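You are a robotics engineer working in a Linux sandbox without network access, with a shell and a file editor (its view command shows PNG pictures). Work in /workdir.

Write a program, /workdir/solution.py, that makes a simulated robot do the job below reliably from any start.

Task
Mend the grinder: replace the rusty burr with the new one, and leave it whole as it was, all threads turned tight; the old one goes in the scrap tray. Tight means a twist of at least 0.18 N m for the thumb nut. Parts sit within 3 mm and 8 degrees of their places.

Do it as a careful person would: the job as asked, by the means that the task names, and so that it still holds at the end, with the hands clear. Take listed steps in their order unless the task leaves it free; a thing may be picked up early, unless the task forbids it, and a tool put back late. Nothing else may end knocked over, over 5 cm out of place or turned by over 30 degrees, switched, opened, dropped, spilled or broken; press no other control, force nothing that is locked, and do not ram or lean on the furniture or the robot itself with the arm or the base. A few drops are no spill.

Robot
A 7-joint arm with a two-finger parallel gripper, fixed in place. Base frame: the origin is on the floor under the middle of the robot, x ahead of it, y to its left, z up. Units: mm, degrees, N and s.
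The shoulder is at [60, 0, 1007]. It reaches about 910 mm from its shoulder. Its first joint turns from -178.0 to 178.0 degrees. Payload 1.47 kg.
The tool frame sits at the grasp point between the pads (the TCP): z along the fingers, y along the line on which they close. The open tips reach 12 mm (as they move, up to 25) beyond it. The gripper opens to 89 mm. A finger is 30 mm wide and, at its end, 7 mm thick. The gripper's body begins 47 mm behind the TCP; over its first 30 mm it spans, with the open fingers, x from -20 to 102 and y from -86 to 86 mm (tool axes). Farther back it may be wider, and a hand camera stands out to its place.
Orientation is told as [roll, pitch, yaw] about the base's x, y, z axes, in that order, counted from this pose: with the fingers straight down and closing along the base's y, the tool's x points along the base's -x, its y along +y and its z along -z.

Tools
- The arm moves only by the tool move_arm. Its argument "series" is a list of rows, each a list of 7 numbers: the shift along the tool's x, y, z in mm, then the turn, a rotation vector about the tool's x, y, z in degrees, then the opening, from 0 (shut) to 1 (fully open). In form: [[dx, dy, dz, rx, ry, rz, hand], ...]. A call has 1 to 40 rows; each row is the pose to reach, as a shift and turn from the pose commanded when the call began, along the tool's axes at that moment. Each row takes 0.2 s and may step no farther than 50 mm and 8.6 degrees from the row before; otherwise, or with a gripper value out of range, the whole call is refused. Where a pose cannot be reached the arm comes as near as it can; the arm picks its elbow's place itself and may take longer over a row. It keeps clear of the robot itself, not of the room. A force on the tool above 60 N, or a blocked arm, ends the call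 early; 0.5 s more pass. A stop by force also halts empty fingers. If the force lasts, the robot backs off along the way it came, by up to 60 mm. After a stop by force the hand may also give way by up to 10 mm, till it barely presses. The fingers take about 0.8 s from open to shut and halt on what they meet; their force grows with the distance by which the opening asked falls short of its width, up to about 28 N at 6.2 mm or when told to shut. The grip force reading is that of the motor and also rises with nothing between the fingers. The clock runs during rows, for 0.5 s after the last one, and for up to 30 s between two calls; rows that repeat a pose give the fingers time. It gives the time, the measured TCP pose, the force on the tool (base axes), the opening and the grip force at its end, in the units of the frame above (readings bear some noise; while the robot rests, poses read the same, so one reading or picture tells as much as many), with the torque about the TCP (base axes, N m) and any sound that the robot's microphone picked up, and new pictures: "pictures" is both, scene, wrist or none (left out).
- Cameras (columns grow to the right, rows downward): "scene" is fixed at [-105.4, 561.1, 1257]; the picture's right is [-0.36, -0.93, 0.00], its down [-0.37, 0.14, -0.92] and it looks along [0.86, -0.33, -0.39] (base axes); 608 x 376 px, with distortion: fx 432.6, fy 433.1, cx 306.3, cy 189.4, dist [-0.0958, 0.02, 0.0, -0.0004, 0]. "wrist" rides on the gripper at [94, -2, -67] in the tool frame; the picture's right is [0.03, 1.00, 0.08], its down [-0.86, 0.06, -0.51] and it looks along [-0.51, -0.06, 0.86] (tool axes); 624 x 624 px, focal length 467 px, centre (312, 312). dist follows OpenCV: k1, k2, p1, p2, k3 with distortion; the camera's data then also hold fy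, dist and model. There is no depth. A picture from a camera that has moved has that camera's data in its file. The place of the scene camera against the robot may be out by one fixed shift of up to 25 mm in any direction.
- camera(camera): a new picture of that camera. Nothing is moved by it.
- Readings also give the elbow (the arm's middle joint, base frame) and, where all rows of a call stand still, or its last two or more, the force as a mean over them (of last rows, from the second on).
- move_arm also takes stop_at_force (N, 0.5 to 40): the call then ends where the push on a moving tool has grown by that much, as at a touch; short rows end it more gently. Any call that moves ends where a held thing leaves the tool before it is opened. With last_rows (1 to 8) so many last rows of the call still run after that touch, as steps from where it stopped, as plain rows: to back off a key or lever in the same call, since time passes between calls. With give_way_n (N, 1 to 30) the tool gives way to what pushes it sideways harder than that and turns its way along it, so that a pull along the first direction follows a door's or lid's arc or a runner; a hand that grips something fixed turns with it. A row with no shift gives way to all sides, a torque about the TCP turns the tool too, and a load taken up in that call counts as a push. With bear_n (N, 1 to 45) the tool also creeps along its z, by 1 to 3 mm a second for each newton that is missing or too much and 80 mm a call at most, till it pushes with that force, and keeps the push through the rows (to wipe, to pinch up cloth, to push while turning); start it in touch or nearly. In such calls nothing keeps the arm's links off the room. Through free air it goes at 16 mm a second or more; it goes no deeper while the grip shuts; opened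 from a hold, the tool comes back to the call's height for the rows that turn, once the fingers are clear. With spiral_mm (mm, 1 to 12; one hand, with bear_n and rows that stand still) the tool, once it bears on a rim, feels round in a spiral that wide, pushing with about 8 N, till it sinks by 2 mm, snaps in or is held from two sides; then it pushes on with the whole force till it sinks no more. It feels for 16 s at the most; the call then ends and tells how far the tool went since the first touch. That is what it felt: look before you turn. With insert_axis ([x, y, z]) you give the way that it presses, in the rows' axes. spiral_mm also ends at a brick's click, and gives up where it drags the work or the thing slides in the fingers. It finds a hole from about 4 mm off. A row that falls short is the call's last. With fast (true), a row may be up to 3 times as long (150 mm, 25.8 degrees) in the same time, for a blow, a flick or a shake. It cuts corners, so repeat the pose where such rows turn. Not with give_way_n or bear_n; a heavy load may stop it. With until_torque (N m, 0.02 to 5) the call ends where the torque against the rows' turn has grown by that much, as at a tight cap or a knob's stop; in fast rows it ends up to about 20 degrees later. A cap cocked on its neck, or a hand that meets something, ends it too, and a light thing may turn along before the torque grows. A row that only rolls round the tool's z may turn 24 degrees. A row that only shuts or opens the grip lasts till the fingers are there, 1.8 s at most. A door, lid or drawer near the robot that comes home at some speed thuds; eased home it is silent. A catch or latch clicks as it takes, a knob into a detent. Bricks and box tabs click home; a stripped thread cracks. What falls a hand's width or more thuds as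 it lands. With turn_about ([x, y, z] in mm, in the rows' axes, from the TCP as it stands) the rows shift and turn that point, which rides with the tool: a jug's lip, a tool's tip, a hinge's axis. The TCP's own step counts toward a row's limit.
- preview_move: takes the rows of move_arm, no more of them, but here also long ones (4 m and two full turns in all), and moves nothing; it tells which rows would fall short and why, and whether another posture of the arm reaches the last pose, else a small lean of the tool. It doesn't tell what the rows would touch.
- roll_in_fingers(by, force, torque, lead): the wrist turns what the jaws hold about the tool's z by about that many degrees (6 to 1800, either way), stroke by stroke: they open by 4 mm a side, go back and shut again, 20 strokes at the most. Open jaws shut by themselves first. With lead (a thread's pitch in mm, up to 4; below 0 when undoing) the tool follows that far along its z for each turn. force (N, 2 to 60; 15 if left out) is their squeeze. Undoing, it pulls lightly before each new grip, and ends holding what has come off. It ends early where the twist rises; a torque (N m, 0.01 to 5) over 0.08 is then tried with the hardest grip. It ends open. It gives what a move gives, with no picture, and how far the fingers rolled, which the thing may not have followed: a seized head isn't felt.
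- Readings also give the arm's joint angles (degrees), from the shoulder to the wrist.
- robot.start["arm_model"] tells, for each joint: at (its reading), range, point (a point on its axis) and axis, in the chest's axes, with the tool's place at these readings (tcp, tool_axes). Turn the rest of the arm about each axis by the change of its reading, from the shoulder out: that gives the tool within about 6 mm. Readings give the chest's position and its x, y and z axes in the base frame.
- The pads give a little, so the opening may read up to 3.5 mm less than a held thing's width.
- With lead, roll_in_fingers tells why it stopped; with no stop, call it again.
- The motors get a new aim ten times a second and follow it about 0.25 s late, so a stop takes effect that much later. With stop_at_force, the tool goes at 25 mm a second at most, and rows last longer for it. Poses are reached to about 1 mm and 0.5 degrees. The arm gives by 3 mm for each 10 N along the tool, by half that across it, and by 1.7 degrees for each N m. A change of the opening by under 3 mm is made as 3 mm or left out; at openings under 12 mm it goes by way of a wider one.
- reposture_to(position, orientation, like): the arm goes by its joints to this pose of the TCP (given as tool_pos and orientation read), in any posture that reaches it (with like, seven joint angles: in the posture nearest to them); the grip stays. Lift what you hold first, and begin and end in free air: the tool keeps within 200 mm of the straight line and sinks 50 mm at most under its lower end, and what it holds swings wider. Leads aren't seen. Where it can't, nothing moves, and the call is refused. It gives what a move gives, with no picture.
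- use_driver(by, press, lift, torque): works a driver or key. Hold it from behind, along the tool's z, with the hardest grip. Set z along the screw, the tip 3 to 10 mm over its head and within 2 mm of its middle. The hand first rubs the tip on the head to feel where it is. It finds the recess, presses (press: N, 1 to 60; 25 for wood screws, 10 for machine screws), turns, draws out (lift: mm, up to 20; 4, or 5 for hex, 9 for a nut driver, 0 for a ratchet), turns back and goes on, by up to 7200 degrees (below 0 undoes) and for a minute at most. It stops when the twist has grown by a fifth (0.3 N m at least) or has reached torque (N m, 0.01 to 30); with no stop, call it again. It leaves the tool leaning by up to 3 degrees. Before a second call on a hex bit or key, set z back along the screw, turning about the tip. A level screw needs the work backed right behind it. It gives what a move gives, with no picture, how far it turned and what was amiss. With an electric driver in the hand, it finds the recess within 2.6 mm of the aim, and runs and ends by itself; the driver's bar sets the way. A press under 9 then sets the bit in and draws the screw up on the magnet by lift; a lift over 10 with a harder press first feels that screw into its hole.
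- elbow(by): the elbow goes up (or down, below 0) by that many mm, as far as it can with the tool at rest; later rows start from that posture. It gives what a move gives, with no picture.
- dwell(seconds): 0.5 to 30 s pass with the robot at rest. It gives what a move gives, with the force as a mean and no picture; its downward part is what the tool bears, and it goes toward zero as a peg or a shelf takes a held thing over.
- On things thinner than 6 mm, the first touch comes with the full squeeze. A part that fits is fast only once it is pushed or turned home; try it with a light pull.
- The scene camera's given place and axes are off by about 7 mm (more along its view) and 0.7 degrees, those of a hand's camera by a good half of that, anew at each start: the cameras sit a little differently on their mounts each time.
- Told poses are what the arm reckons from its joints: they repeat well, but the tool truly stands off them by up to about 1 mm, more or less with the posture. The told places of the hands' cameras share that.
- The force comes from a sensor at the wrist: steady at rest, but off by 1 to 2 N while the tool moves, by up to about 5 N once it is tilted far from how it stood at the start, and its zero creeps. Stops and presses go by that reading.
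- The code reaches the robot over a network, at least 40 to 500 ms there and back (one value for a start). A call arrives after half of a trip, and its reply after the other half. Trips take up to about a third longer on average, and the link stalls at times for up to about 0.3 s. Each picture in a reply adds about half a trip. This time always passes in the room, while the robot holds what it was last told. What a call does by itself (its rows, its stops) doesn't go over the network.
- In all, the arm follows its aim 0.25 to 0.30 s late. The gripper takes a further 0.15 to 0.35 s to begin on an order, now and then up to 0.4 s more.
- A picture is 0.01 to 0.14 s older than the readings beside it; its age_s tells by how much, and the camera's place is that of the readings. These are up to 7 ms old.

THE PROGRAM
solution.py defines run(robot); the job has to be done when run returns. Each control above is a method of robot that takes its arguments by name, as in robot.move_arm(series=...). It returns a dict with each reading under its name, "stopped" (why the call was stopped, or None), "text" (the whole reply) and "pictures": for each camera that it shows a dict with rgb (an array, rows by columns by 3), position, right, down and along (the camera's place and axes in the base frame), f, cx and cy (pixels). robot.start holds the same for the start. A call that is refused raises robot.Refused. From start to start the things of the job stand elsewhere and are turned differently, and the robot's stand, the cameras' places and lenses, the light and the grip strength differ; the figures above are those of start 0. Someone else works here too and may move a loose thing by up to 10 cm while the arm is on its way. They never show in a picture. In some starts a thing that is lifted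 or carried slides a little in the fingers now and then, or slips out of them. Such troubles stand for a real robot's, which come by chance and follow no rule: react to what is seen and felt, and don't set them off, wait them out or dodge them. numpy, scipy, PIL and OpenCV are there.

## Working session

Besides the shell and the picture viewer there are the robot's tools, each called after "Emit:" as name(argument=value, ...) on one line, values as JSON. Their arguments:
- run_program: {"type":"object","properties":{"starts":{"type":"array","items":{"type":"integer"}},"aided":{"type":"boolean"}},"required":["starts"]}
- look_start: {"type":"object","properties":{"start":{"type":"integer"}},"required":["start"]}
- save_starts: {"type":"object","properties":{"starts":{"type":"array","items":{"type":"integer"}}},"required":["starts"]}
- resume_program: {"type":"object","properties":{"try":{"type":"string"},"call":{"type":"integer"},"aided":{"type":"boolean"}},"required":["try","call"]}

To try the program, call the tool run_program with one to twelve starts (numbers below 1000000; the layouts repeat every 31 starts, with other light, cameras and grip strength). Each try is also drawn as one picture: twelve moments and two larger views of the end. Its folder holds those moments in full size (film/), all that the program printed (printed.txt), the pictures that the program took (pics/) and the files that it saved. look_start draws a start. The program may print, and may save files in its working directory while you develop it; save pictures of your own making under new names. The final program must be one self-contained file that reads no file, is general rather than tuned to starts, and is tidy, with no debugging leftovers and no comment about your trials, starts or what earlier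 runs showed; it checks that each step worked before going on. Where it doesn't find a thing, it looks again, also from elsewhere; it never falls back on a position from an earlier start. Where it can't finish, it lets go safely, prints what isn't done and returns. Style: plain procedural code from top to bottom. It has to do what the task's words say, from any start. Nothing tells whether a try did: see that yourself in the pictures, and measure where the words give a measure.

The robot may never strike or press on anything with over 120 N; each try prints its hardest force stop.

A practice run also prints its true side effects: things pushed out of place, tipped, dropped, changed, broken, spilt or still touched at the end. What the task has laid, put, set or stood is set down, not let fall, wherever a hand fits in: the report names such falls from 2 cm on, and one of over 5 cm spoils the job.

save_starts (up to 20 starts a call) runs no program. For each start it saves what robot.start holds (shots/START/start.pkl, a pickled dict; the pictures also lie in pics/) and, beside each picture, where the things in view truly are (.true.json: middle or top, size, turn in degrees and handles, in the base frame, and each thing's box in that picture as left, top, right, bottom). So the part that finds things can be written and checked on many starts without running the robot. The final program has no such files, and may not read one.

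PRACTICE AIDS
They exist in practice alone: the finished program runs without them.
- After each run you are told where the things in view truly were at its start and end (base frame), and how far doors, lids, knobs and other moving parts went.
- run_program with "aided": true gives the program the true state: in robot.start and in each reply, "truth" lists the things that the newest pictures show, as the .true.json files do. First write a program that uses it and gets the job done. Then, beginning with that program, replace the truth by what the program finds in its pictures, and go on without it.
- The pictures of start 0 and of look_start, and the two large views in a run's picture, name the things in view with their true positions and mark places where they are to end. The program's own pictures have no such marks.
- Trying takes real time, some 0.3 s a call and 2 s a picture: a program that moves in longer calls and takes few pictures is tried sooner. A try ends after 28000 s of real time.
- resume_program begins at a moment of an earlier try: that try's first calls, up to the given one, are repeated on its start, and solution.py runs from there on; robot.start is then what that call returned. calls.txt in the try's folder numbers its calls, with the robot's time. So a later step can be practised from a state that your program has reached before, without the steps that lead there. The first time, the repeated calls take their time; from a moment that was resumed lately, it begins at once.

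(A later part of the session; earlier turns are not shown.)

```bash
cd /workdir && wc -l src/*.py && cat src/a_base.py src/b_shapes.py src/c_fit.py
```

```text
  112 src/a_base.py
   38 src/b_shapes.py
  182 src/c_fit.py
  175 src/d_move.py
  295 src/e_find.py
  447 src/f_handle.py
 1249 total
"""Mend the coffee grinder: strip its shaft, swap the burr and build it up again.

Units are mm, degrees and N. Poses are 4 x 4 matrices in the base frame. All things are found
by fitting their outlines to pictures of the wrist camera, which is first calibrated on the grinder.
"""
import cv2
import numpy as np
from scipy import ndimage
from scipy.spatial.transform import Rotation

SHOULDER = np.array([60.0, 0.0, 1007.0])
WRIST_BEHIND, WRIST_ASIDE, ARM_SPAN = 247.0, 76.0, 646.0
FULL_OPENING = 88.8
UP = np.array([0.0, 0.0, 1.0])
STROKE = 264.0
# The twists, in N m, to which the nut is tightened: the later ones serve where the pads slip.
TIGHT = (0.3, 0.25, 0.21)
TRAY_FLOOR, PLATE, SHAFT_TOP = 3.0, 79.0, 171.0
CELL = 5.0
CELLS = np.moveaxis(np.mgrid[-1000:1200:CELL, -1100:1100:CELL], 0, 2)

state = {}
poses = {}


class Setback(Exception):
    """A step did not work, but may be tried again."""


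class Stuck(Exception):
    """The job cannot go on."""


# ---------------------------------------------------------------- geometry

def turn(vector):
    return Rotation.from_rotvec(np.asarray(vector, float), degrees=True).as_matrix()


def turn_vector(axes):
    return Rotation.from_matrix(axes).as_rotvec(degrees=True)


def frame(place=(0, 0, 0), axes=None):
    pose = np.eye(4)
    pose[:3, 3] = place
    if axes is not None:
        pose[:3, :3] = axes
    return pose


def upright(place, yaw):
    return frame(place, turn(UP * yaw))


def shifted(pose, shift):
    return frame(pose[:3, 3] + shift, pose[:3, :3])


def turned_about(pose, pivot, vector):
    return frame(pivot, turn(vector)) @ frame(-pivot) @ pose


def apply(pose, points):
    return np.asarray(points, float) @ pose[:3, :3].T + pose[:3, 3]


def wrap(angle, period=360.0):
    return (angle + period / 2) % period - period / 2


def bearing(vector):
    return float(np.degrees(np.arctan2(vector[1], vector[0])))


def heading(angle):
    return np.array([np.cos(np.radians(angle)), np.sin(np.radians(angle)), 0.0])


def swing(direction):
    """The shortest turn that takes straight up to this direction."""
    axis = np.cross(UP, direction)
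    sine = np.linalg.norm(axis)
    return axis * np.degrees(np.arctan2(sine, direction[2])) / max(sine, 1e-12)


def tilt_of(pose):
    return float(np.degrees(np.arccos(np.clip(pose[2, 2], -1, 1))))


def apart(first, second):
    """The level distance between two poses."""
    return float(np.linalg.norm(first[:2, 3] - second[:2, 3]))


# ---------------------------------------------------------------- the things, at their nominal size

def lathe(*profile, x=0.0, y=0.0):
    angles = np.radians(np.arange(0, 360, 7.5))
    return np.vstack([np.c_[x + r * np.cos(angles), y + r * np.sin(angles), np.full(len(angles), z)]
                      for r, z in profile])


def box(xs, ys, zs):
    return np.array([[x, y, z] for x in xs for y in ys for z in zs], float)


def rod(start, end, radius):
    ball = lathe(*[(radius * np.cos(a), radius * np.sin(a)) for a in np.radians([-75, -40, 0, 40, 75])])[::4]
    return np.vstack([ball + start, ball + end])


def raised(shape, height):
    return [(corners + UP * height, cue, hides) for corners, cue, hides in shape]


# A shape is a list of convex pieces from the bottom up: (corners, the cue that marks its edge, whether it hides).
CRANK_ARM = [(9, 0.2, 3.7), (29.7, 8.6, 3.7), (53.1, -7.1, 3.7), (63.4, -6.8, 3.7), (80, 0, 3.7)]
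SHAPES = {
    "grinder": [(box((-67, 67), (-67, 67), (0, 10)), None, True),
                (box((-61.3, 61.3), (-61.3, 61.3), (75, 78)), "dark", True)]
    + [(lathe((3, 78), (2.2, 80), (0.5, 81), x=x, y=y), "brass", True) for x in (-51, 51) for y in (-51, 51)]
    + [(lathe((4.6, 80), (4.6, 156), (2.6, SHAFT_TOP)), None, True)],
    "shaft": [(lathe((4.6, 106), (4.6, 156), (2.6, SHAFT_TOP)), None, True)],
    "rusty burr": [(lathe((18.8, 0), (18.9, 9), (11.3, 26)), "rust", True)],
    "new burr": [(lathe((18.8, 0), (18.5, 9), (11.3, 26)), "any", True), (lathe((5.5, 0)), "dark", False),
                 (lathe((5.6, 26)), "any", False), (lathe((11.3, 26)), "any", False)],
    "hopper": [(lathe((25, 0), (25, 23)), "green", True), (lathe((25, 23), (47.8, 51.7)), "green", True),
               (lathe((42.9, 52.3)), "shade", False), (box((-41.3, 41.3), (-4, 4), (47.5, 52)), "not green", True),
               (lathe((11, 45), (11, 66)), "not green", True)],
    "crank": [(rod(a, b, 3.6), "dark", True) for a, b in zip(CRANK_ARM, CRANK_ARM[1:])]
    + [(rod(joint, joint, 3.8), None, True) for joint in CRANK_ARM[1:-1]]
    + [(lathe((11.1, 0), (11.1, 10)), "dark", True), (lathe((9.9, 0), (9.9, 10), x=85.8), "dark", True),
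       (lathe((8.9, 10), (11.9, 23), (12.8, 35.7), (6.7, 42.7), x=85.8), "red", True)],
    "thumb nut": [(lathe((9.2, 0), (13.2, 5.6), (13.2, 17.1), (4.6, 25.8)), "brass", True)],
    "tray": [(box((-61, 61), (-48, 48), (0, 24)), None, True)],
}
SHAPES["grinder with hopper"] = SHAPES["grinder"][:-1] + raised(SHAPES["hopper"][:3], 80)
SEATS = {"rusty burr": 80.0, "new burr": 80.0, "hopper": 80.0, "crank": 146.0, "thumb nut": 156.0}
# The patch of colour by which a thing is spotted: its middle on the thing, and its least and greatest size.
PATCHES = {"grinder": ((51, 51, 80), 4, 13), "rusty burr": ((0, 0, 9), 25, 55), "new burr": ((0, 0, 9), 28, 62),
           "hopper": ((0, 0, 45), 75, 120), "crank": ((86, 0, 28), 18, 45), "thumb nut": ((0, 0, 12), 18, 38)}
YAW_STEPS = {"grinder": 15, "crank": 15, "hopper": 24}
# The turns by which a part may lie tipped over.
TIPPED = {"rusty burr": [(0, 100, 0), (0, 180, 0)], "new burr": [(0, 100, 0), (0, 180, 0)],
          "hopper": [(0, 67, 0)], "crank": [(86, 0, 0), (-86, 0, 0)], "thumb nut": [(0, 90, 0), (0, 135, 0)]}
# The share of its outline that has to show for a thing to count as seen.
SURE = {"grinder": 0.5, "rusty burr": 0.55, "new burr": 0.35, "hopper": 0.45, "crank": 0.4, "thumb nut": 0.5}


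# ---------------------------------------------------------------- fitting shapes to pictures

def fingertip(width):
    """How far the tips reach beyond the TCP at this opening."""
    return float(np.interp(width, [0, 22, 40, 53, 71, 89], [24.6, 25.3, 24.2, 22.5, 18.5, 12.3]))


def finger_pieces(width):
    tip, pieces = fingertip(width), []
    for side in (-1, 1):
        pad, back, knuckle, link = side * (width / 2 + np.array([0, 7.5, 15, 42]))
        pieces.append(box((-15, 15), (pad, back), (tip, tip - 40)))
        pieces.append(box((-15, 15), (pad, knuckle), (tip - 17, tip - 50)))
        pieces.append(np.vstack([box((-17, 17), (pad, knuckle + side * 3), (tip - 38,)),
                                 box((-17, 17), (side * 5, link), (-55,))]))
    return pieces


def surfaces(colour):
    """Masks of the bare bench, of paper, and of the rough grey of steel."""
    sharp, soft = colour.mean(2), cv2.GaussianBlur(colour, (0, 0), 2)
    light = soft.mean(2) + 0.02
    tint = np.ptp(soft, axis=2) / light
    rough = cv2.GaussianBlur(np.abs(sharp - cv2.GaussianBlur(sharp, (0, 0), 3)), (0, 0), 2) / light
    grey = (tint < 0.2) & (light > 0.5)
    rough -= 1.3 * np.median(np.append(rough[grey], 0.005))
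    labels, _ = ndimage.label(ndimage.binary_opening(grey & (rough < 0.011), iterations=3))
    bare = labels == 1 + np.argmax(np.bincount(labels.ravel(), minlength=2)[1:])
    other = ndimage.binary_dilation(ndimage.binary_opening(tint > 0.3, iterations=4), iterations=8)
    return {"bare": bare, "paper": (labels > 0) & ~bare & (light > 1.1), "steel": (rough > 0.018) & ~other}


def make_view(picture, tool, width):
    """Turn a wrist picture into maps of the cues that tell the things apart, with the bench top as grey."""
    rgb = cv2.GaussianBlur(np.asarray(picture["rgb"], np.float32), (0, 0), 0.7)
    sample = rgb[::6, ::6].reshape(-1, 3)
    balanced = sample / state["grey"]
    plain = (balanced.min(1) > 0.75 * balanced.max(1)) & (balanced.mean(1) > 0.55)
    if plain.mean() > 0.05:
        state["grey"] = np.median(sample[plain], axis=0)
    colour = (rgb / state["grey"]).astype(np.float32)
    r, g, b = np.moveaxis(colour, 2, 0)
    green = np.clip((np.minimum(g, 1.5 * b) - r) / (g + r + 0.12), 0, 0.3)
    cues = {"dark": -np.minimum(np.maximum(r, g), 1.2), "shade": -2 * g, "any": (r + g + b) / 2,
            "green": 2 * green, "not green": -2 * green,
            "brass": np.clip((np.minimum(g, 1.1 * r) - b) / (g + b + 0.12), 0, 0.5) * 1.5,
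            "red": np.clip((r - g) / (r + g + 0.12), 0, 0.35) * 2,
            "rust": np.clip((r - g) / (r + g + 0.6), 0, 0.15) * 4}
    axes = Rotation.from_matrix(np.column_stack([picture["right"], picture["down"], picture["along"]])).as_matrix()
    return {"colour": colour, "cues": cues, **surfaces(colour), "told": frame(picture["position"], axes),
            "f": np.array([picture["f"], picture.get("fy", picture["f"])]), "tool": tool, "width": width,
            "centre": np.array([picture["cx"], picture["cy"]]) - 0.5, "size": rgb.shape[:2]}


def eye_of(view):
    return view["told"] @ state["mount"]


def project(view, points, mount=None):
    eye = eye_of(view) if mount is None else view["told"] @ mount
    local = (points - eye[:3, 3]) @ eye[:3, :3]
    return view["centre"] + view["f"] * local[..., :2] / np.maximum(local[..., 2:], 5.0)


def point_at(view, pixels, height):
    """Where the rays through pixels meet the level plane at this height."""
    eye = eye_of(view)
    rays = ((np.asarray(pixels) - view["centre"]) / view["f"]) @ eye[:3, :2].T + eye[:3, 2]
    return eye[:3, 3] + rays * (height - eye[2, 3]) / rays[..., 2:]


def read(image, pixels):
    pixels = pixels.astype(np.float32)
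    return cv2.remap(image, pixels[..., 0], pixels[..., 1], cv2.INTER_LINEAR, borderMode=cv2.BORDER_REPLICATE)


def cover(mask, pixels, margin):
    hull = cv2.convexHull(np.round(np.clip(pixels, -5000, 5000)).astype(np.int32))
    cv2.fillConvexPoly(mask, hull, 1)
    if margin:
        cv2.polylines(mask, [hull], True, 1, 2 * margin)


def corners_of(name, pose):
    return [apply(pose, corners * state["scale"]) for corners, _, hides in SHAPES[name] if hides]


def foot_of(name, pose):
    return min(corners[:, 2].min() for corners in corners_of(name, pose))


def hidden_by(view, others):
    """The pixels that the fingers and some other things, given by name and pose, cover."""
    mask = np.zeros(view["size"], np.uint8)
    for corners in finger_pieces(view["width"]):
        cover(mask, project(view, apply(view["tool"], corners)), 3 if state["calibrated"] else 20)
    for name, pose in others.items():
        for corners in corners_of(name, pose):
            cover(mask, project(view, corners), 5)
    return mask


def outline(view, name, pose, hidden):
    """The visible edges of a thing: for each piece its cue, and points in the thing's frame, pixels and normals."""
    hidden, edges = hidden.copy(), []
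    for corners, cue, hides in reversed(SHAPES[name]):
        pixels = project(view, apply(pose, corners * state["scale"]))
        if cue:
            order = cv2.convexHull(pixels.astype(np.float32), returnPoints=False)[:, 0]
            order = np.append(order, order[0])
            sides = np.diff(pixels[order], axis=0)
            lengths = np.linalg.norm(sides, axis=1) + 1e-9
            run = np.append(0, np.cumsum(lengths))
            marks = np.arange(1.5, run[-1], 3.0)
            side = np.searchsorted(run, marks) - 1
            points = np.column_stack([np.interp(marks, run, corners[order, k]) for k in range(3)])
            spots = project(view, apply(pose, points * state["scale"]))
            normals = sides[side][:, ::-1] * [1, -1] / lengths[side, None]
            seen = np.all((spots > 4) & (spots < np.array(view["size"][::-1]) - 5), axis=1)
            seen[seen] = hidden[tuple(np.round(spots[seen]).astype(int).T[::-1])] == 0
            if seen.any():
                edges.append((cue, points[seen], spots[seen], normals[seen]))
        if hides:
            cover(hidden, pixels, 2)
    return edges


def match_edges(view, name, pose, hidden, reach):
    """Search across the outline for the picture's edges: points, matched pixels, normals, offsets, success."""
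    steps, found = np.arange(-reach - 2, reach + 2.01, 0.5), []
    for cue, points, spots, normals in outline(view, name, pose, hidden):
        profile = read(view["cues"][cue], spots[:, None] + steps[None, :, None] * normals[:, None])
        profile = ndimage.gaussian_filter1d(profile, 1.2, axis=1, mode="nearest")
        drop = profile[:, :-6] - profile[:, 6:]
        drop = np.abs(drop) if cue == "any" else drop
        best = 1 + np.argmax(drop[:, 1:-1] * (1 - 0.4 * (steps[4:-4] / reach) ** 2), axis=1)
        before, peak, after = (drop[np.arange(len(best)), best + k] for k in (-1, 0, 1))
        bend = np.minimum(before - 2 * peak + after, -1e-6)
        offsets = steps[3:-3][best] + 0.5 * np.clip((before - after) / (2 * bend), -1.5, 1.5)
        found.append((points, spots + normals * offsets[:, None], normals, offsets, peak > 0.07))
    if not found:
        return np.zeros((0, 3)), np.zeros((0, 2)), np.zeros((0, 2)), np.zeros(0), np.zeros(0, bool)
    return tuple(np.concatenate(column) for column in zip(*found))


def fit(name, guess, views, slack, others=None, reaches=(12, 6, 3), scale_slack=0.0, mount_slack=(0,) * 6):
    """Refine a thing's pose on its edges; return it and the share of its outline that the pictures bear out.

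    slack says how far the guess may be off: along and about the base's axes, with 0 for what is known.
    The common scale of the parts and the camera's mount are refined too where they are given slack.
    """
    spread = np.array([*slack, scale_slack, *mount_slack], float)
    free = np.flatnonzero(spread)
    scale, mount, values = state["scale"], state["mount"], np.zeros(len(free))
    masks = [hidden_by(view, others or {}) for view in views]

    def unpack(values):
        change = np.zeros(len(spread))
        change[free] = values * spread[free]
        return (frame(guess[:3, 3] + change[:3], turn(change[3:6]) @ guess[:3, :3]),
                scale * (1 + change[6]), mount @ frame(change[7:10], turn(change[10:])))

    def misses(values, matches):
        pose, size, eye = unpack(values)
        return np.concatenate([((project(view, apply(pose, points * size), eye) - targets) * normals).sum(1)[good]
                               for view, (points, targets, normals, _, good) in zip(views, matches)])

    pose = guess
    for reach in reaches:
        matches = [match_edges(view, name, pose, mask, reach) for view, mask in zip(views, masks)]
        for _ in range(4):
            miss = misses(values, matches)
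            slopes = np.column_stack([(misses(values + step, matches) - miss) / 1e-3
                                      for step in 1e-3 * np.eye(len(free))])
            weighted = slopes.T / (1 + (miss / (0.25 * reach)) ** 2) / 4
            values = values - np.linalg.solve(weighted @ slopes + np.eye(len(free)), weighted @ miss + values)
        pose, state["scale"], state["mount"] = unpack(values)
    total = sum(len(match[0]) for match in matches)
    allowed = max(1.3, 0.8 * views[-1]["f"][0] / np.linalg.norm(eye_of(views[-1])[:3, 3] - pose[:3, 3]))
    return pose, float(np.sum(np.abs(misses(values, matches)) < allowed)) / max(total, 35)
```

```bash
cd /workdir && cat src/d_move.py src/e_find.py
```

```text
# ---------------------------------------------------------------- moving the arm

def hand_at(place, twist=0.0, lean=(0, 0, 0)):
    """A tool pose. With no twist and no lean the fingers point down and the camera is on the far side."""
    yaw = bearing(place - SHOULDER) + twist
    return frame(place, turn(lean) @ turn(UP * yaw) @ np.diag([1.0, -1.0, -1.0]))


def twist_of(tool):
    ahead = turn(-swing(-tool[:3, 2])) @ tool[:3, 0]
    return wrap(bearing(ahead) - bearing(tool[:3, 3] - SHOULDER))


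def stretch(tool):
    """How far the wrist is from the shoulder."""
    wrist = tool[:3, 3] - WRIST_BEHIND * tool[:3, 2] - SHOULDER
    along = wrist @ tool[:3, 2]
    return float(np.hypot(along, np.sqrt(wrist @ wrist - along ** 2) - WRIST_ASIDE))


def within_reach(tool):
    """Lean the tool about its tips as far as the arm needs to get there."""
    pivot, axis = apply(tool, (0, 0, 22)), heading(bearing(tool[:3, 3] - SHOULDER) - 90)
    for _ in range(100):
        if stretch(tool) <= ARM_SPAN:
            break
        tool = turned_about(tool, pivot, 0.4 * axis)
    return tool


def note(reply):
    """Keep the readings of a reply, and notice when the held part is gone."""
    axes = Rotation.from_euler("xyz", reply["orientation"], degrees=True).as_matrix() @ np.diag([-1.0, 1.0, -1.0])
    state.update(tool=frame(reply["tool_pos"], axes), width=reply["gripper_width"], reply=reply)
    name = state["held"]
    if name:
        poses[name] = state["tool"] @ state["hold"]
        if "left the tool" in str(reply["stopped"]) or state["width"] < 4:
            state["held"] = None
            raise Setback(f"the {name} slipped out of the fingers")
    return reply


def send_rows(robot, rows, **options):
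    series = [[*map(float, row), state["opening"] / FULL_OPENING] for row in rows]
    try:
        return note(robot.move_arm(series=series, **options))
    except robot.Refused as refusal:
        raise Setback(f"a move was refused: {refusal}") from refusal


def send(robot, path, **options):
    steps = [np.linalg.inv(state["tool"]) @ pose for pose in path]
    return send_rows(robot, [[*step[:3, 3], *turn_vector(step[:3, :3])] for step in steps], **options)


def set_opening(robot, opening):
    state["opening"] = float(min(opening, FULL_OPENING))
    send(robot, [state["tool"]] * 2)


def course(start, target, pace):
    """Tool poses from start to target, a row apart, that never twist through the wrist's dead angle."""
    ends = [np.concatenate([tool[:3, 3], [twist_of(tool)], swing(-tool[:3, 2])]) for tool in (start, target)]
    change = ends[1] - ends[0]
    swept = abs(change[3] + wrap(bearing(target[:3, 3] - SHOULDER) - bearing(start[:3, 3] - SHOULDER)))
    count = int(np.ceil(1.35 * max(np.linalg.norm(change[:3]) / pace, np.hypot(swept, np.linalg.norm(change[4:])) / 8)))
    while True:
        shares = np.linspace(0, 1, max(count, 1) + 1)[1:]
        shares -= 0.055 * np.sin(2 * np.pi * shares)
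        path = [within_reach(hand_at(row[:3], row[3], row[4:])) for row in ends[0] + shares[:, None] * change]
        steps = [np.linalg.inv(a) @ b for a, b in zip([start] + path, path)]
        if all(np.linalg.norm(step[:3, 3]) < 49 and np.linalg.norm(turn_vector(step[:3, :3])) < 8.4 for step in steps):
            return path
        if count > 200:
            raise Setback("there is no smooth way to a pose")
        count += 2


def glide(robot, target, pace, **options):
    """Go straight for a pose, in as many calls as it takes; return why the arm stopped early, if it did."""
    for _ in range(8):
        path = course(state["tool"], target, pace)
        turns = [np.linalg.norm(turn_vector(state["tool"][:3, :3].T @ pose[:3, :3])) for pose in path]
        count = next((k for k, angle in enumerate(turns) if k == 40 or angle > 160), len(path))
        stopped = send(robot, path[:count], **options)["stopped"]
        if stopped or count == len(path):
            return stopped
    return "the arm does not get on"


def unwind(robot, target):
    """Go to a pose by the joints, into the plain posture with the elbow up; tell whether that was possible."""
    angles = Rotation.from_matrix(target[:3, :3] @ np.diag([-1.0, 1.0, -1.0])).as_euler("xyz", degrees=True)
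    like = [bearing(target[:3, 3] - SHOULDER), 10, 0, 80, 0, 70, -twist_of(target)]
    try:
        note(robot.reposture_to(position=target[:3, 3].tolist(), orientation=angles.tolist(), like=like))
    except robot.Refused:
        return False
    return True


def miss(target):
    """How far the tips are from where this pose wants them, with a degree counted as a millimetre."""
    step = np.linalg.inv(state["tool"]) @ within_reach(target)
    return max(np.linalg.norm(apply(step, (0, 0, 25)) - (0, 0, 25)), np.linalg.norm(turn_vector(step[:3, :3])))


def move(robot, target, within=2.5):
    """Move through free air and check the arrival."""
    for _ in range(3):
        if miss(target) <= within:
            return
        stopped = glide(robot, target, 32 if state["held"] else 45)
        if stopped:
            raise Setback(f"the arm was stopped: {stopped}")
    if miss(target) > 6:
        state["cramped"] = True
        raise Setback("the arm fell short of a pose")


def feel(robot, target, force, pace=4.0):
    """Creep toward a pose; tell whether the tool met this force on the way."""
    return bool(glide(robot, target, pace, stop_at_force=force))


def posts(without=()):
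    """All that stands on the bench, as upright cylinders: rows of x, y, radius and top."""
    rows = list(state["paper"])
    for name, pose in poses.items():
        if name != state["held"] and name not in without:
            for corners in corners_of(name, pose):
                middle, radius = cv2.minEnclosingCircle(corners[:, :2].astype(np.float32))
                rows.append([*middle, radius, corners[:, 2].max()])
    return np.array(rows).reshape(-1, 4)


def hand_points(width):
    """Points all over the wrist, the hand and what it holds, in the tool's frame."""
    pieces = finger_pieces(width) + [box((70, 122), (-45, 45), (-48, -100))]
    points = [a + share * (b - a) for corners in pieces for k, a in enumerate(corners) for b in corners[k:]
              for share in (0.33, 0.67)]
    wrist = lathe((42, -75), *[(58, -z) for z in range(100, 300, 30)])[::3]
    held = corners_of(state["held"], state["hold"]) if state["held"] else []
    return np.vstack([points, wrist, *[corners[::3] for corners in held]])


def want_of_room(points, obstacles, margin):
    """How far these points would have to rise to clear the obstacles by this margin."""
    near = np.linalg.norm(points[:, None, :2] - obstacles[:, :2], axis=2) < obstacles[:, 2] + margin
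    return float(np.max((obstacles[:, 3] + margin - points[:, None, 2])[near], initial=0.0))


def straighten(robot):
    """Rise well clear of all things and take the plain posture there."""
    place = np.append(state["tool"][:2, 3], max(state["tool"][2, 3], state["bench"] + 340))
    glide(robot, frame(place, state["tool"][:3, :3]), 32)
    unwind(robot, hand_at(SHOULDER * (1, 1, 0) + 520 * heading(bearing(place - SHOULDER)) + UP * place[2]))
    state["cramped"] = False


def travel(robot, target, within=2.5):
    """Move to a pose, over whatever stands in the way. A cramped arm or a wrist bent back is straightened first."""
    if state["cramped"] or state["reply"]["joint angles"][5] < 0 and target[2, 2] < state["tool"][2, 2] - 0.05:
        straighten(robot)
    start, points, obstacles = state["tool"], hand_points(state["width"]), posts()
    path = course(start, target, 15)
    wants = [want_of_room(apply(pose, points), obstacles, 12) for pose in path]
    if max(wants) > 0 and (apart(start, target) > 8 or abs(twist_of(start) - twist_of(target)) > 8):
        height = max(pose[2, 3] + want for pose, want in zip(path, wants) if want > 0)
        for end in (start, target):
            move(robot, shifted(end, UP * max(height - end[2, 3], 0.0)))
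    move(robot, target, within)


# ---------------------------------------------------------------- finding things

def take_view(robot):
    reply = send(robot, [state["tool"]], pictures="wrist")
    return make_view(reply["pictures"]["wrist"], state["tool"], state["width"])


def looking_down(place, distance):
    """The tool pose from which the camera looks straight down on a place."""
    outward = heading(bearing(place - SHOULDER))
    eye = frame(place + UP * distance, np.column_stack([np.cross(outward, UP), -outward, -UP]))
    return eye @ np.linalg.inv(state["bracket"] @ state["mount"])


def look_down(robot, place, distance):
    tool = looking_down(place, distance)
    travel(robot, shifted(tool, UP * want_of_room(apply(tool, hand_points(state["width"])), posts(), 20)))
    return take_view(robot)


def sweep(robot):
    """Pictures from above of all that the arm can reach, but for the place of the scene camera's stand."""
    stand = frame(robot.start["pictures"]["scene"]["position"])
    for radius, angles in ((550, (10, 40, 70)), (720, (70, 45, 20, -5)), (550, (-20, -50, -80, 100, 130))):
        for angle in angles:
            tool = within_reach(looking_down(SHOULDER + radius * heading(angle), 280))
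            if apart(tool, stand) > 240 and unwind(robot, tool):
                yield take_view(robot)


def patches(view, name):
    """The outlines, in pixels, of the patches of a picture that have this thing's colour."""
    cues = view["cues"]
    brass = (cues["brass"] > 0.28) & (cues["red"] > 0.08) & (cues["red"] < 0.9 * cues["brass"])
    mask = {"new burr": view["steel"], "tray": view["steel"], "thumb nut": brass, "grinder": brass,
            "hopper": cues["green"] > 0.2, "rusty burr": cues["red"] > 0.25,
            "crank": (cues["red"] > 0.35) & (cues["brass"] < 0.35)}[name]
    mask = cv2.medianBlur((mask & (hidden_by(view, {}) == 0)).astype(np.uint8), 3)
    mask = cv2.morphologyEx(mask, cv2.MORPH_CLOSE, np.ones((7, 7), np.uint8))
    contours, _ = cv2.findContours(mask, cv2.RETR_LIST, cv2.CHAIN_APPROX_NONE)
    return [contour[:, 0].astype(np.float32) for contour in contours if cv2.contourArea(contour, True) < -10
            and (name == "hopper" or 2 < contour.min() and np.all(contour < np.array(view["size"][::-1]) - 3))]


def bare_round(view, contour):
    """The share of bare bench in a ring round a patch."""
    inner, outer = np.zeros((2, *view["size"]), np.uint8)
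    cover(inner, contour, 5)
    cover(outer, contour, 12)
    return float(np.mean(view["bare"][outer > inner]))


def floor_at(place):
    """The height of what a loose part would lie on here: the grinder's plate, the tray or the bench."""
    for name, half, height in (("grinder", (61, 61), PLATE), ("tray", (57, 44), TRAY_FLOOR)):
        if name in poses and np.all(np.abs(apply(np.linalg.inv(poses[name]), place)[:2]) / state["scale"] < half):
            return state["bench"] + height * state["scale"]
    return state["bench"]


def seat_of(name, yaw):
    return upright(poses["grinder"][:3, 3] + UP * SEATS[name] * state["scale"], yaw)


def on_shaft(pose):
    return apart(pose, poses["grinder"]) < 6 and tilt_of(pose) < 20 and pose[2, 3] > state["bench"] + 50


def stacked():
    """The parts that sit on the shaft."""
    return [name for name in SEATS if name in poses and name != state["held"] and on_shaft(poses[name])]


def above(name, pose):
    """The other things that may hide this one from the camera."""
    others = {other: place for other, place in poses.items() if other != name and place[2, 3] > pose[2, 3] + 10}
    return {**others, "shaft": poses["grinder"]} if "burr" in name else others


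def refit(name, guess, views, doubt):
    """Fit a resting thing that may be off the guess by about this many millimetres."""
    threaded = name in SEATS and on_shaft(guess)
    if threaded:
        tilt = 5 if name == "crank" else 0
        slack = (0.3, 0.3, doubt, tilt, tilt, 4 * doubt)
    elif tilt_of(guess) > 20:
        slack = (doubt, doubt, 1, 6, 6, 4 * doubt)
    else:
        slack = (doubt, doubt, name == "hopper", 0, 0, 4 * doubt)
    distance = np.linalg.norm(eye_of(views[-1])[:3, 3] - guess[:3, 3])
    reach = max(6, round(doubt * views[-1]["f"][0] / distance))
    pose, quality = fit(name, guess, views, slack, above(name, guess), (reach, max(reach // 2, 4), 3))
    if not threaded:
        pose[2, 3] += foot_of(name, guess) - foot_of(name, pose)
    return pose, quality


def guesses(name, view):
    """Poses in which a thing may rest, given the patches of its colour."""
    anchor, least, most = (np.array(value) * state["scale"] for value in PATCHES[name])
    if name in SEATS and ("burr" not in name or set(stacked()) <= {name}):
        for gap in (0, 9):
            yield from (shifted(seat_of(name, yaw), UP * gap) for yaw in range(0, 360, YAW_STEPS.get(name, 360)))
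    for contour in patches(view, name):
        for floor in state["bench"] + np.array([0, TRAY_FLOOR, PLATE] if name in SEATS else [0]) * state["scale"]:
            patch = point_at(view, contour, floor + anchor[2])[:, :2].astype(np.float32)
            middle, radius = cv2.minEnclosingCircle(patch)
            middle = np.array([*middle, floor + anchor[2]])
            if not least < 2 * radius < most or cv2.contourArea(patch) < 1.2 * radius ** 2:
                continue
            if any(np.linalg.norm(apply(poses[other], PATCHES[other][0]) - middle) < 25
                   for other in SEATS if other != name and other in poses and not on_shaft(poses[other])):
                continue
            if name in SEATS and (floor_at(middle) != floor or floor == state["bench"] and bare_round(view, contour) < 0.4):
                continue
            for tipping in [] if name in SEATS and on_shaft(frame(middle)) else [(0, 0, 0)] + TIPPED.get(name, []):
                for yaw in range(0, 360, YAW_STEPS.get(name, 30 if any(tipping) else 360)):
                    pose = frame(axes=turn(UP * yaw) @ turn(tipping))
                    pose[2, 3] = floor - foot_of(name, pose)
                    mark = apply(pose, anchor)
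                    yield shifted(pose, point_at(view, project(view, middle), mark[2]) - mark)


def keep(name, pose):
    """Store a pose, turned as before where that looks the same. The grinder takes along what sits on its shaft."""
    if name in ("grinder", "hopper") and tilt_of(pose) < 20:
        yaw = bearing(poses[name][:3, 0])
        pose = upright(pose[:3, 3], yaw + wrap(bearing(pose[:3, 0]) - yaw, 90 if name == "grinder" else 180))
    if name == "grinder":
        for part in stacked():
            poses[part] = pose @ np.linalg.inv(poses[name]) @ poses[part]
    poses[name] = pose


def spot_tray(view):
    for contour in patches(view, "tray"):
        rim = point_at(view, contour, state["bench"] + 18)[:, :2].astype(np.float32)
        middle, sides, yaw = cv2.minAreaRect(rim)
        if 80 < min(sides) < 135 and 108 < max(sides) < 168 and bare_round(view, contour) > 0.55:
            poses["tray"] = upright((*middle, state["bench"]), yaw + 90 * (sides[1] > sides[0]))
            return True
    return False


def spot(name, *views):
    """Search whole pictures for a thing; keep its pose and tell whether it was there."""
    if name == "tray":
        return any(spot_tray(view) for view in views)
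    best, top = None, SURE[name]
    for view in views:
        for guess in guesses(name, view):
            pose, quality = refit(name, guess, [view], 7)
            if tilt_of(pose) > 20:
                quality -= 0.25 if name == "new burr" else 0.08
            if quality > top:
                best, top = pose, quality
    if best is not None:
        keep(name, best)
    return best is not None


def track(name, view, doubt=3.0):
    """Tell whether a thing is still about where it was, and refine its pose."""
    if name == "tray":
        return spot_tray(view)
    pose, quality = refit(name, poses[name], [view], doubt)
    found = quality >= SURE[name] and apart(pose, poses[name]) < 3 * doubt
    if found:
        keep(name, pose)
    return found


def middle_of(name):
    corners = np.vstack(corners_of(name, poses[name]))
    return (corners.min(0) + corners.max(0)) / 2


def lookouts(robot, name):
    """Pictures in which to search for a thing: round its last place, then of the whole bench."""
    if name in poses:
        place = np.append(middle_of(name)[:2], state["bench"])
        yield look_down(robot, place, 420)
        for angle in (90, 180, 270, 0):
            yield look_down(robot, place + 130 * heading(bearing(place - SHOULDER) + angle), 420)
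    yield from sweep(robot)


def search(robot, name):
    """Find a thing anew, and confirm it from straight above."""
    for view in lookouts(robot, name):
        if spot(name, view):
            place = middle_of(name)
            if spot(name, look_down(robot, place, 280)) and np.linalg.norm(middle_of(name) - place) < 110:
                return
    raise Stuck(f"the {name} is nowhere to be seen")


def inspect(robot, name, twist=0.0, doubt=3.0):
    """Take a close look at a thing; tell whether it was where it was expected, and else find it."""
    if name in SEATS and on_shaft(poses[name]):
        travel(robot, hand_at(poses["grinder"][:3, 3] + UP * (190 * state["scale"] + 42), twist))
        view = take_view(robot)
        if not track("grinder", view):
            search(robot, "grinder")
            return False
    else:
        view = look_down(robot, middle_of(name), 280 if name == "tray" else 170)
    if track(name, view, doubt):
        return True
    if not spot(name, view):
        search(robot, name)
    return False


# ---------------------------------------------------------------- the first look round

def spot_grinder(view):
    """The grinder's rough pose from a single picture, with the hopper's size as the measure of its distance."""
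    fits = []
    for contour in patches(view, "hopper"):
        middle, radius = cv2.minEnclosingCircle(contour)
        depth = 48 * view["f"][0] / radius
        if 200 < depth < 900:
            rim = apply(eye_of(view), np.append((middle - view["centre"]) / view["f"], 1) * depth)
            fits += [fit("grinder with hopper", upright(rim - UP * 131, yaw), [view], (20, 20, 30, 0, 0, 20),
                         reaches=(20, 10, 5, 3)) for yaw in (0, 30, 60)]
    pose, quality = max(fits, key=lambda found: found[1], default=(None, 0.0))
    return pose if quality > 0.62 else None


def calibrate(robot, pose):
    """Measure the grinder's pose and size and the camera's mount together, from several sides."""
    views, whole = [], "grinder with hopper"
    state.update(mount=np.eye(4), scale=1.0, calibrated=False)
    for distance, twist in ((450, None), (370, None), (255, 0), (245, 110), (240, -110)):
        place = pose[:3, 3]
        move(robot, looking_down(place, distance) if twist is None else hand_at(place + UP * distance, twist))
        views.append(take_view(robot))
        pose, quality = fit(whole, pose, views, (15, 15, 30, 0, 0, 5), None, (30, 16, 8, 4),
                            0.04, (3, 3, 3, 0.4, 0.4, 0.4))
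        if fit(whole, pose, views[-1:], (1, 1, 1, 0, 0, 1))[1] < 0.45:
            return None
    state.update(calibrated=True, bench=pose[2, 3])
    poses["grinder"] = pose
    poses["thumb nut"] = seat_of("thumb nut", 0)
    poses["crank"], _ = max((refit("crank", seat_of("crank", yaw), views[:2], 7) for yaw in range(0, 360, 15)),
                            key=lambda found: found[1])
    pose, quality = fit(whole, pose, views, (10, 10, 10, 0, 0, 5), above("grinder", pose), (5, 3, 3),
                        0.03, (5, 5, 5, 0.6, 0.6, 0.6))
    poses["grinder"], state["bench"] = pose, pose[2, 3]
    poses["hopper"], _ = max((refit("hopper", seat_of("hopper", yaw), views, 2) for yaw in range(0, 180, 10)),
                             key=lambda found: found[1])
    poses["thumb nut"], _ = refit("thumb nut", seat_of("thumb nut", 0), views, 3)
    poses["rusty burr"] = seat_of("rusty burr", 0)
    for name in ("hopper", "crank"):
        yaw = bearing(poses[name][:3, 0]) - bearing(pose[:3, 0])
        state["yaws"][name] = yaw - wrap(yaw, 90) * (abs(wrap(yaw, 90)) < 12)
    return views if quality > 0.7 else None


def chart(views):
    """Map the bare bench, and note where paper stands."""
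    cells = np.dstack([CELLS, np.full(CELLS.shape[:2], state["bench"])])
    bare, paper = np.zeros((2, *CELLS.shape[:2]), bool)
    for view in views:
        pixels = project(view, cells)
        inside = np.all((pixels > 4) & (pixels < np.array(view["size"][::-1]) - 5), axis=2)
        bare |= inside & (read(view["bare"].astype(np.float32), pixels) > 0.5)
        paper |= inside & (read(view["paper"].astype(np.float32), pixels) > 0.5)
    state["bare"] = ndimage.binary_closing(bare, iterations=2)
    paper &= ~state["bare"] & (np.linalg.norm(CELLS - poses["tray"][:2, 3], axis=2) > 90)
    heights = np.minimum(2 * CELL * ndimage.distance_transform_edt(~state["bare"]), 200)
    state["paper"] = [[*CELLS[i, j], 15, state["bench"] + heights[i, j]]
                      for i, j in np.argwhere(paper) if i % 4 == 0 and j % 4 == 0]


def survey(robot):
    """Find the grinder, the new burr, the tray and the free room on the bench."""
    views, close = [], None
    for view in sweep(robot):
        views.append(view)
        if len(views) >= 3:
            rough = (spot_grinder(seen) for seen in (views if len(views) == 3 else views[-1:]))
            close = next(filter(None, (calibrate(robot, pose) for pose in rough if pose is not None)), None)
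            if close:
                break
    if not close:
        raise Setback("the grinder is nowhere to be seen")
    views += close[:2]
    for name in ("tray", "new burr"):
        if not spot(name, *views):
            search(robot, name)
    chart(views)
```

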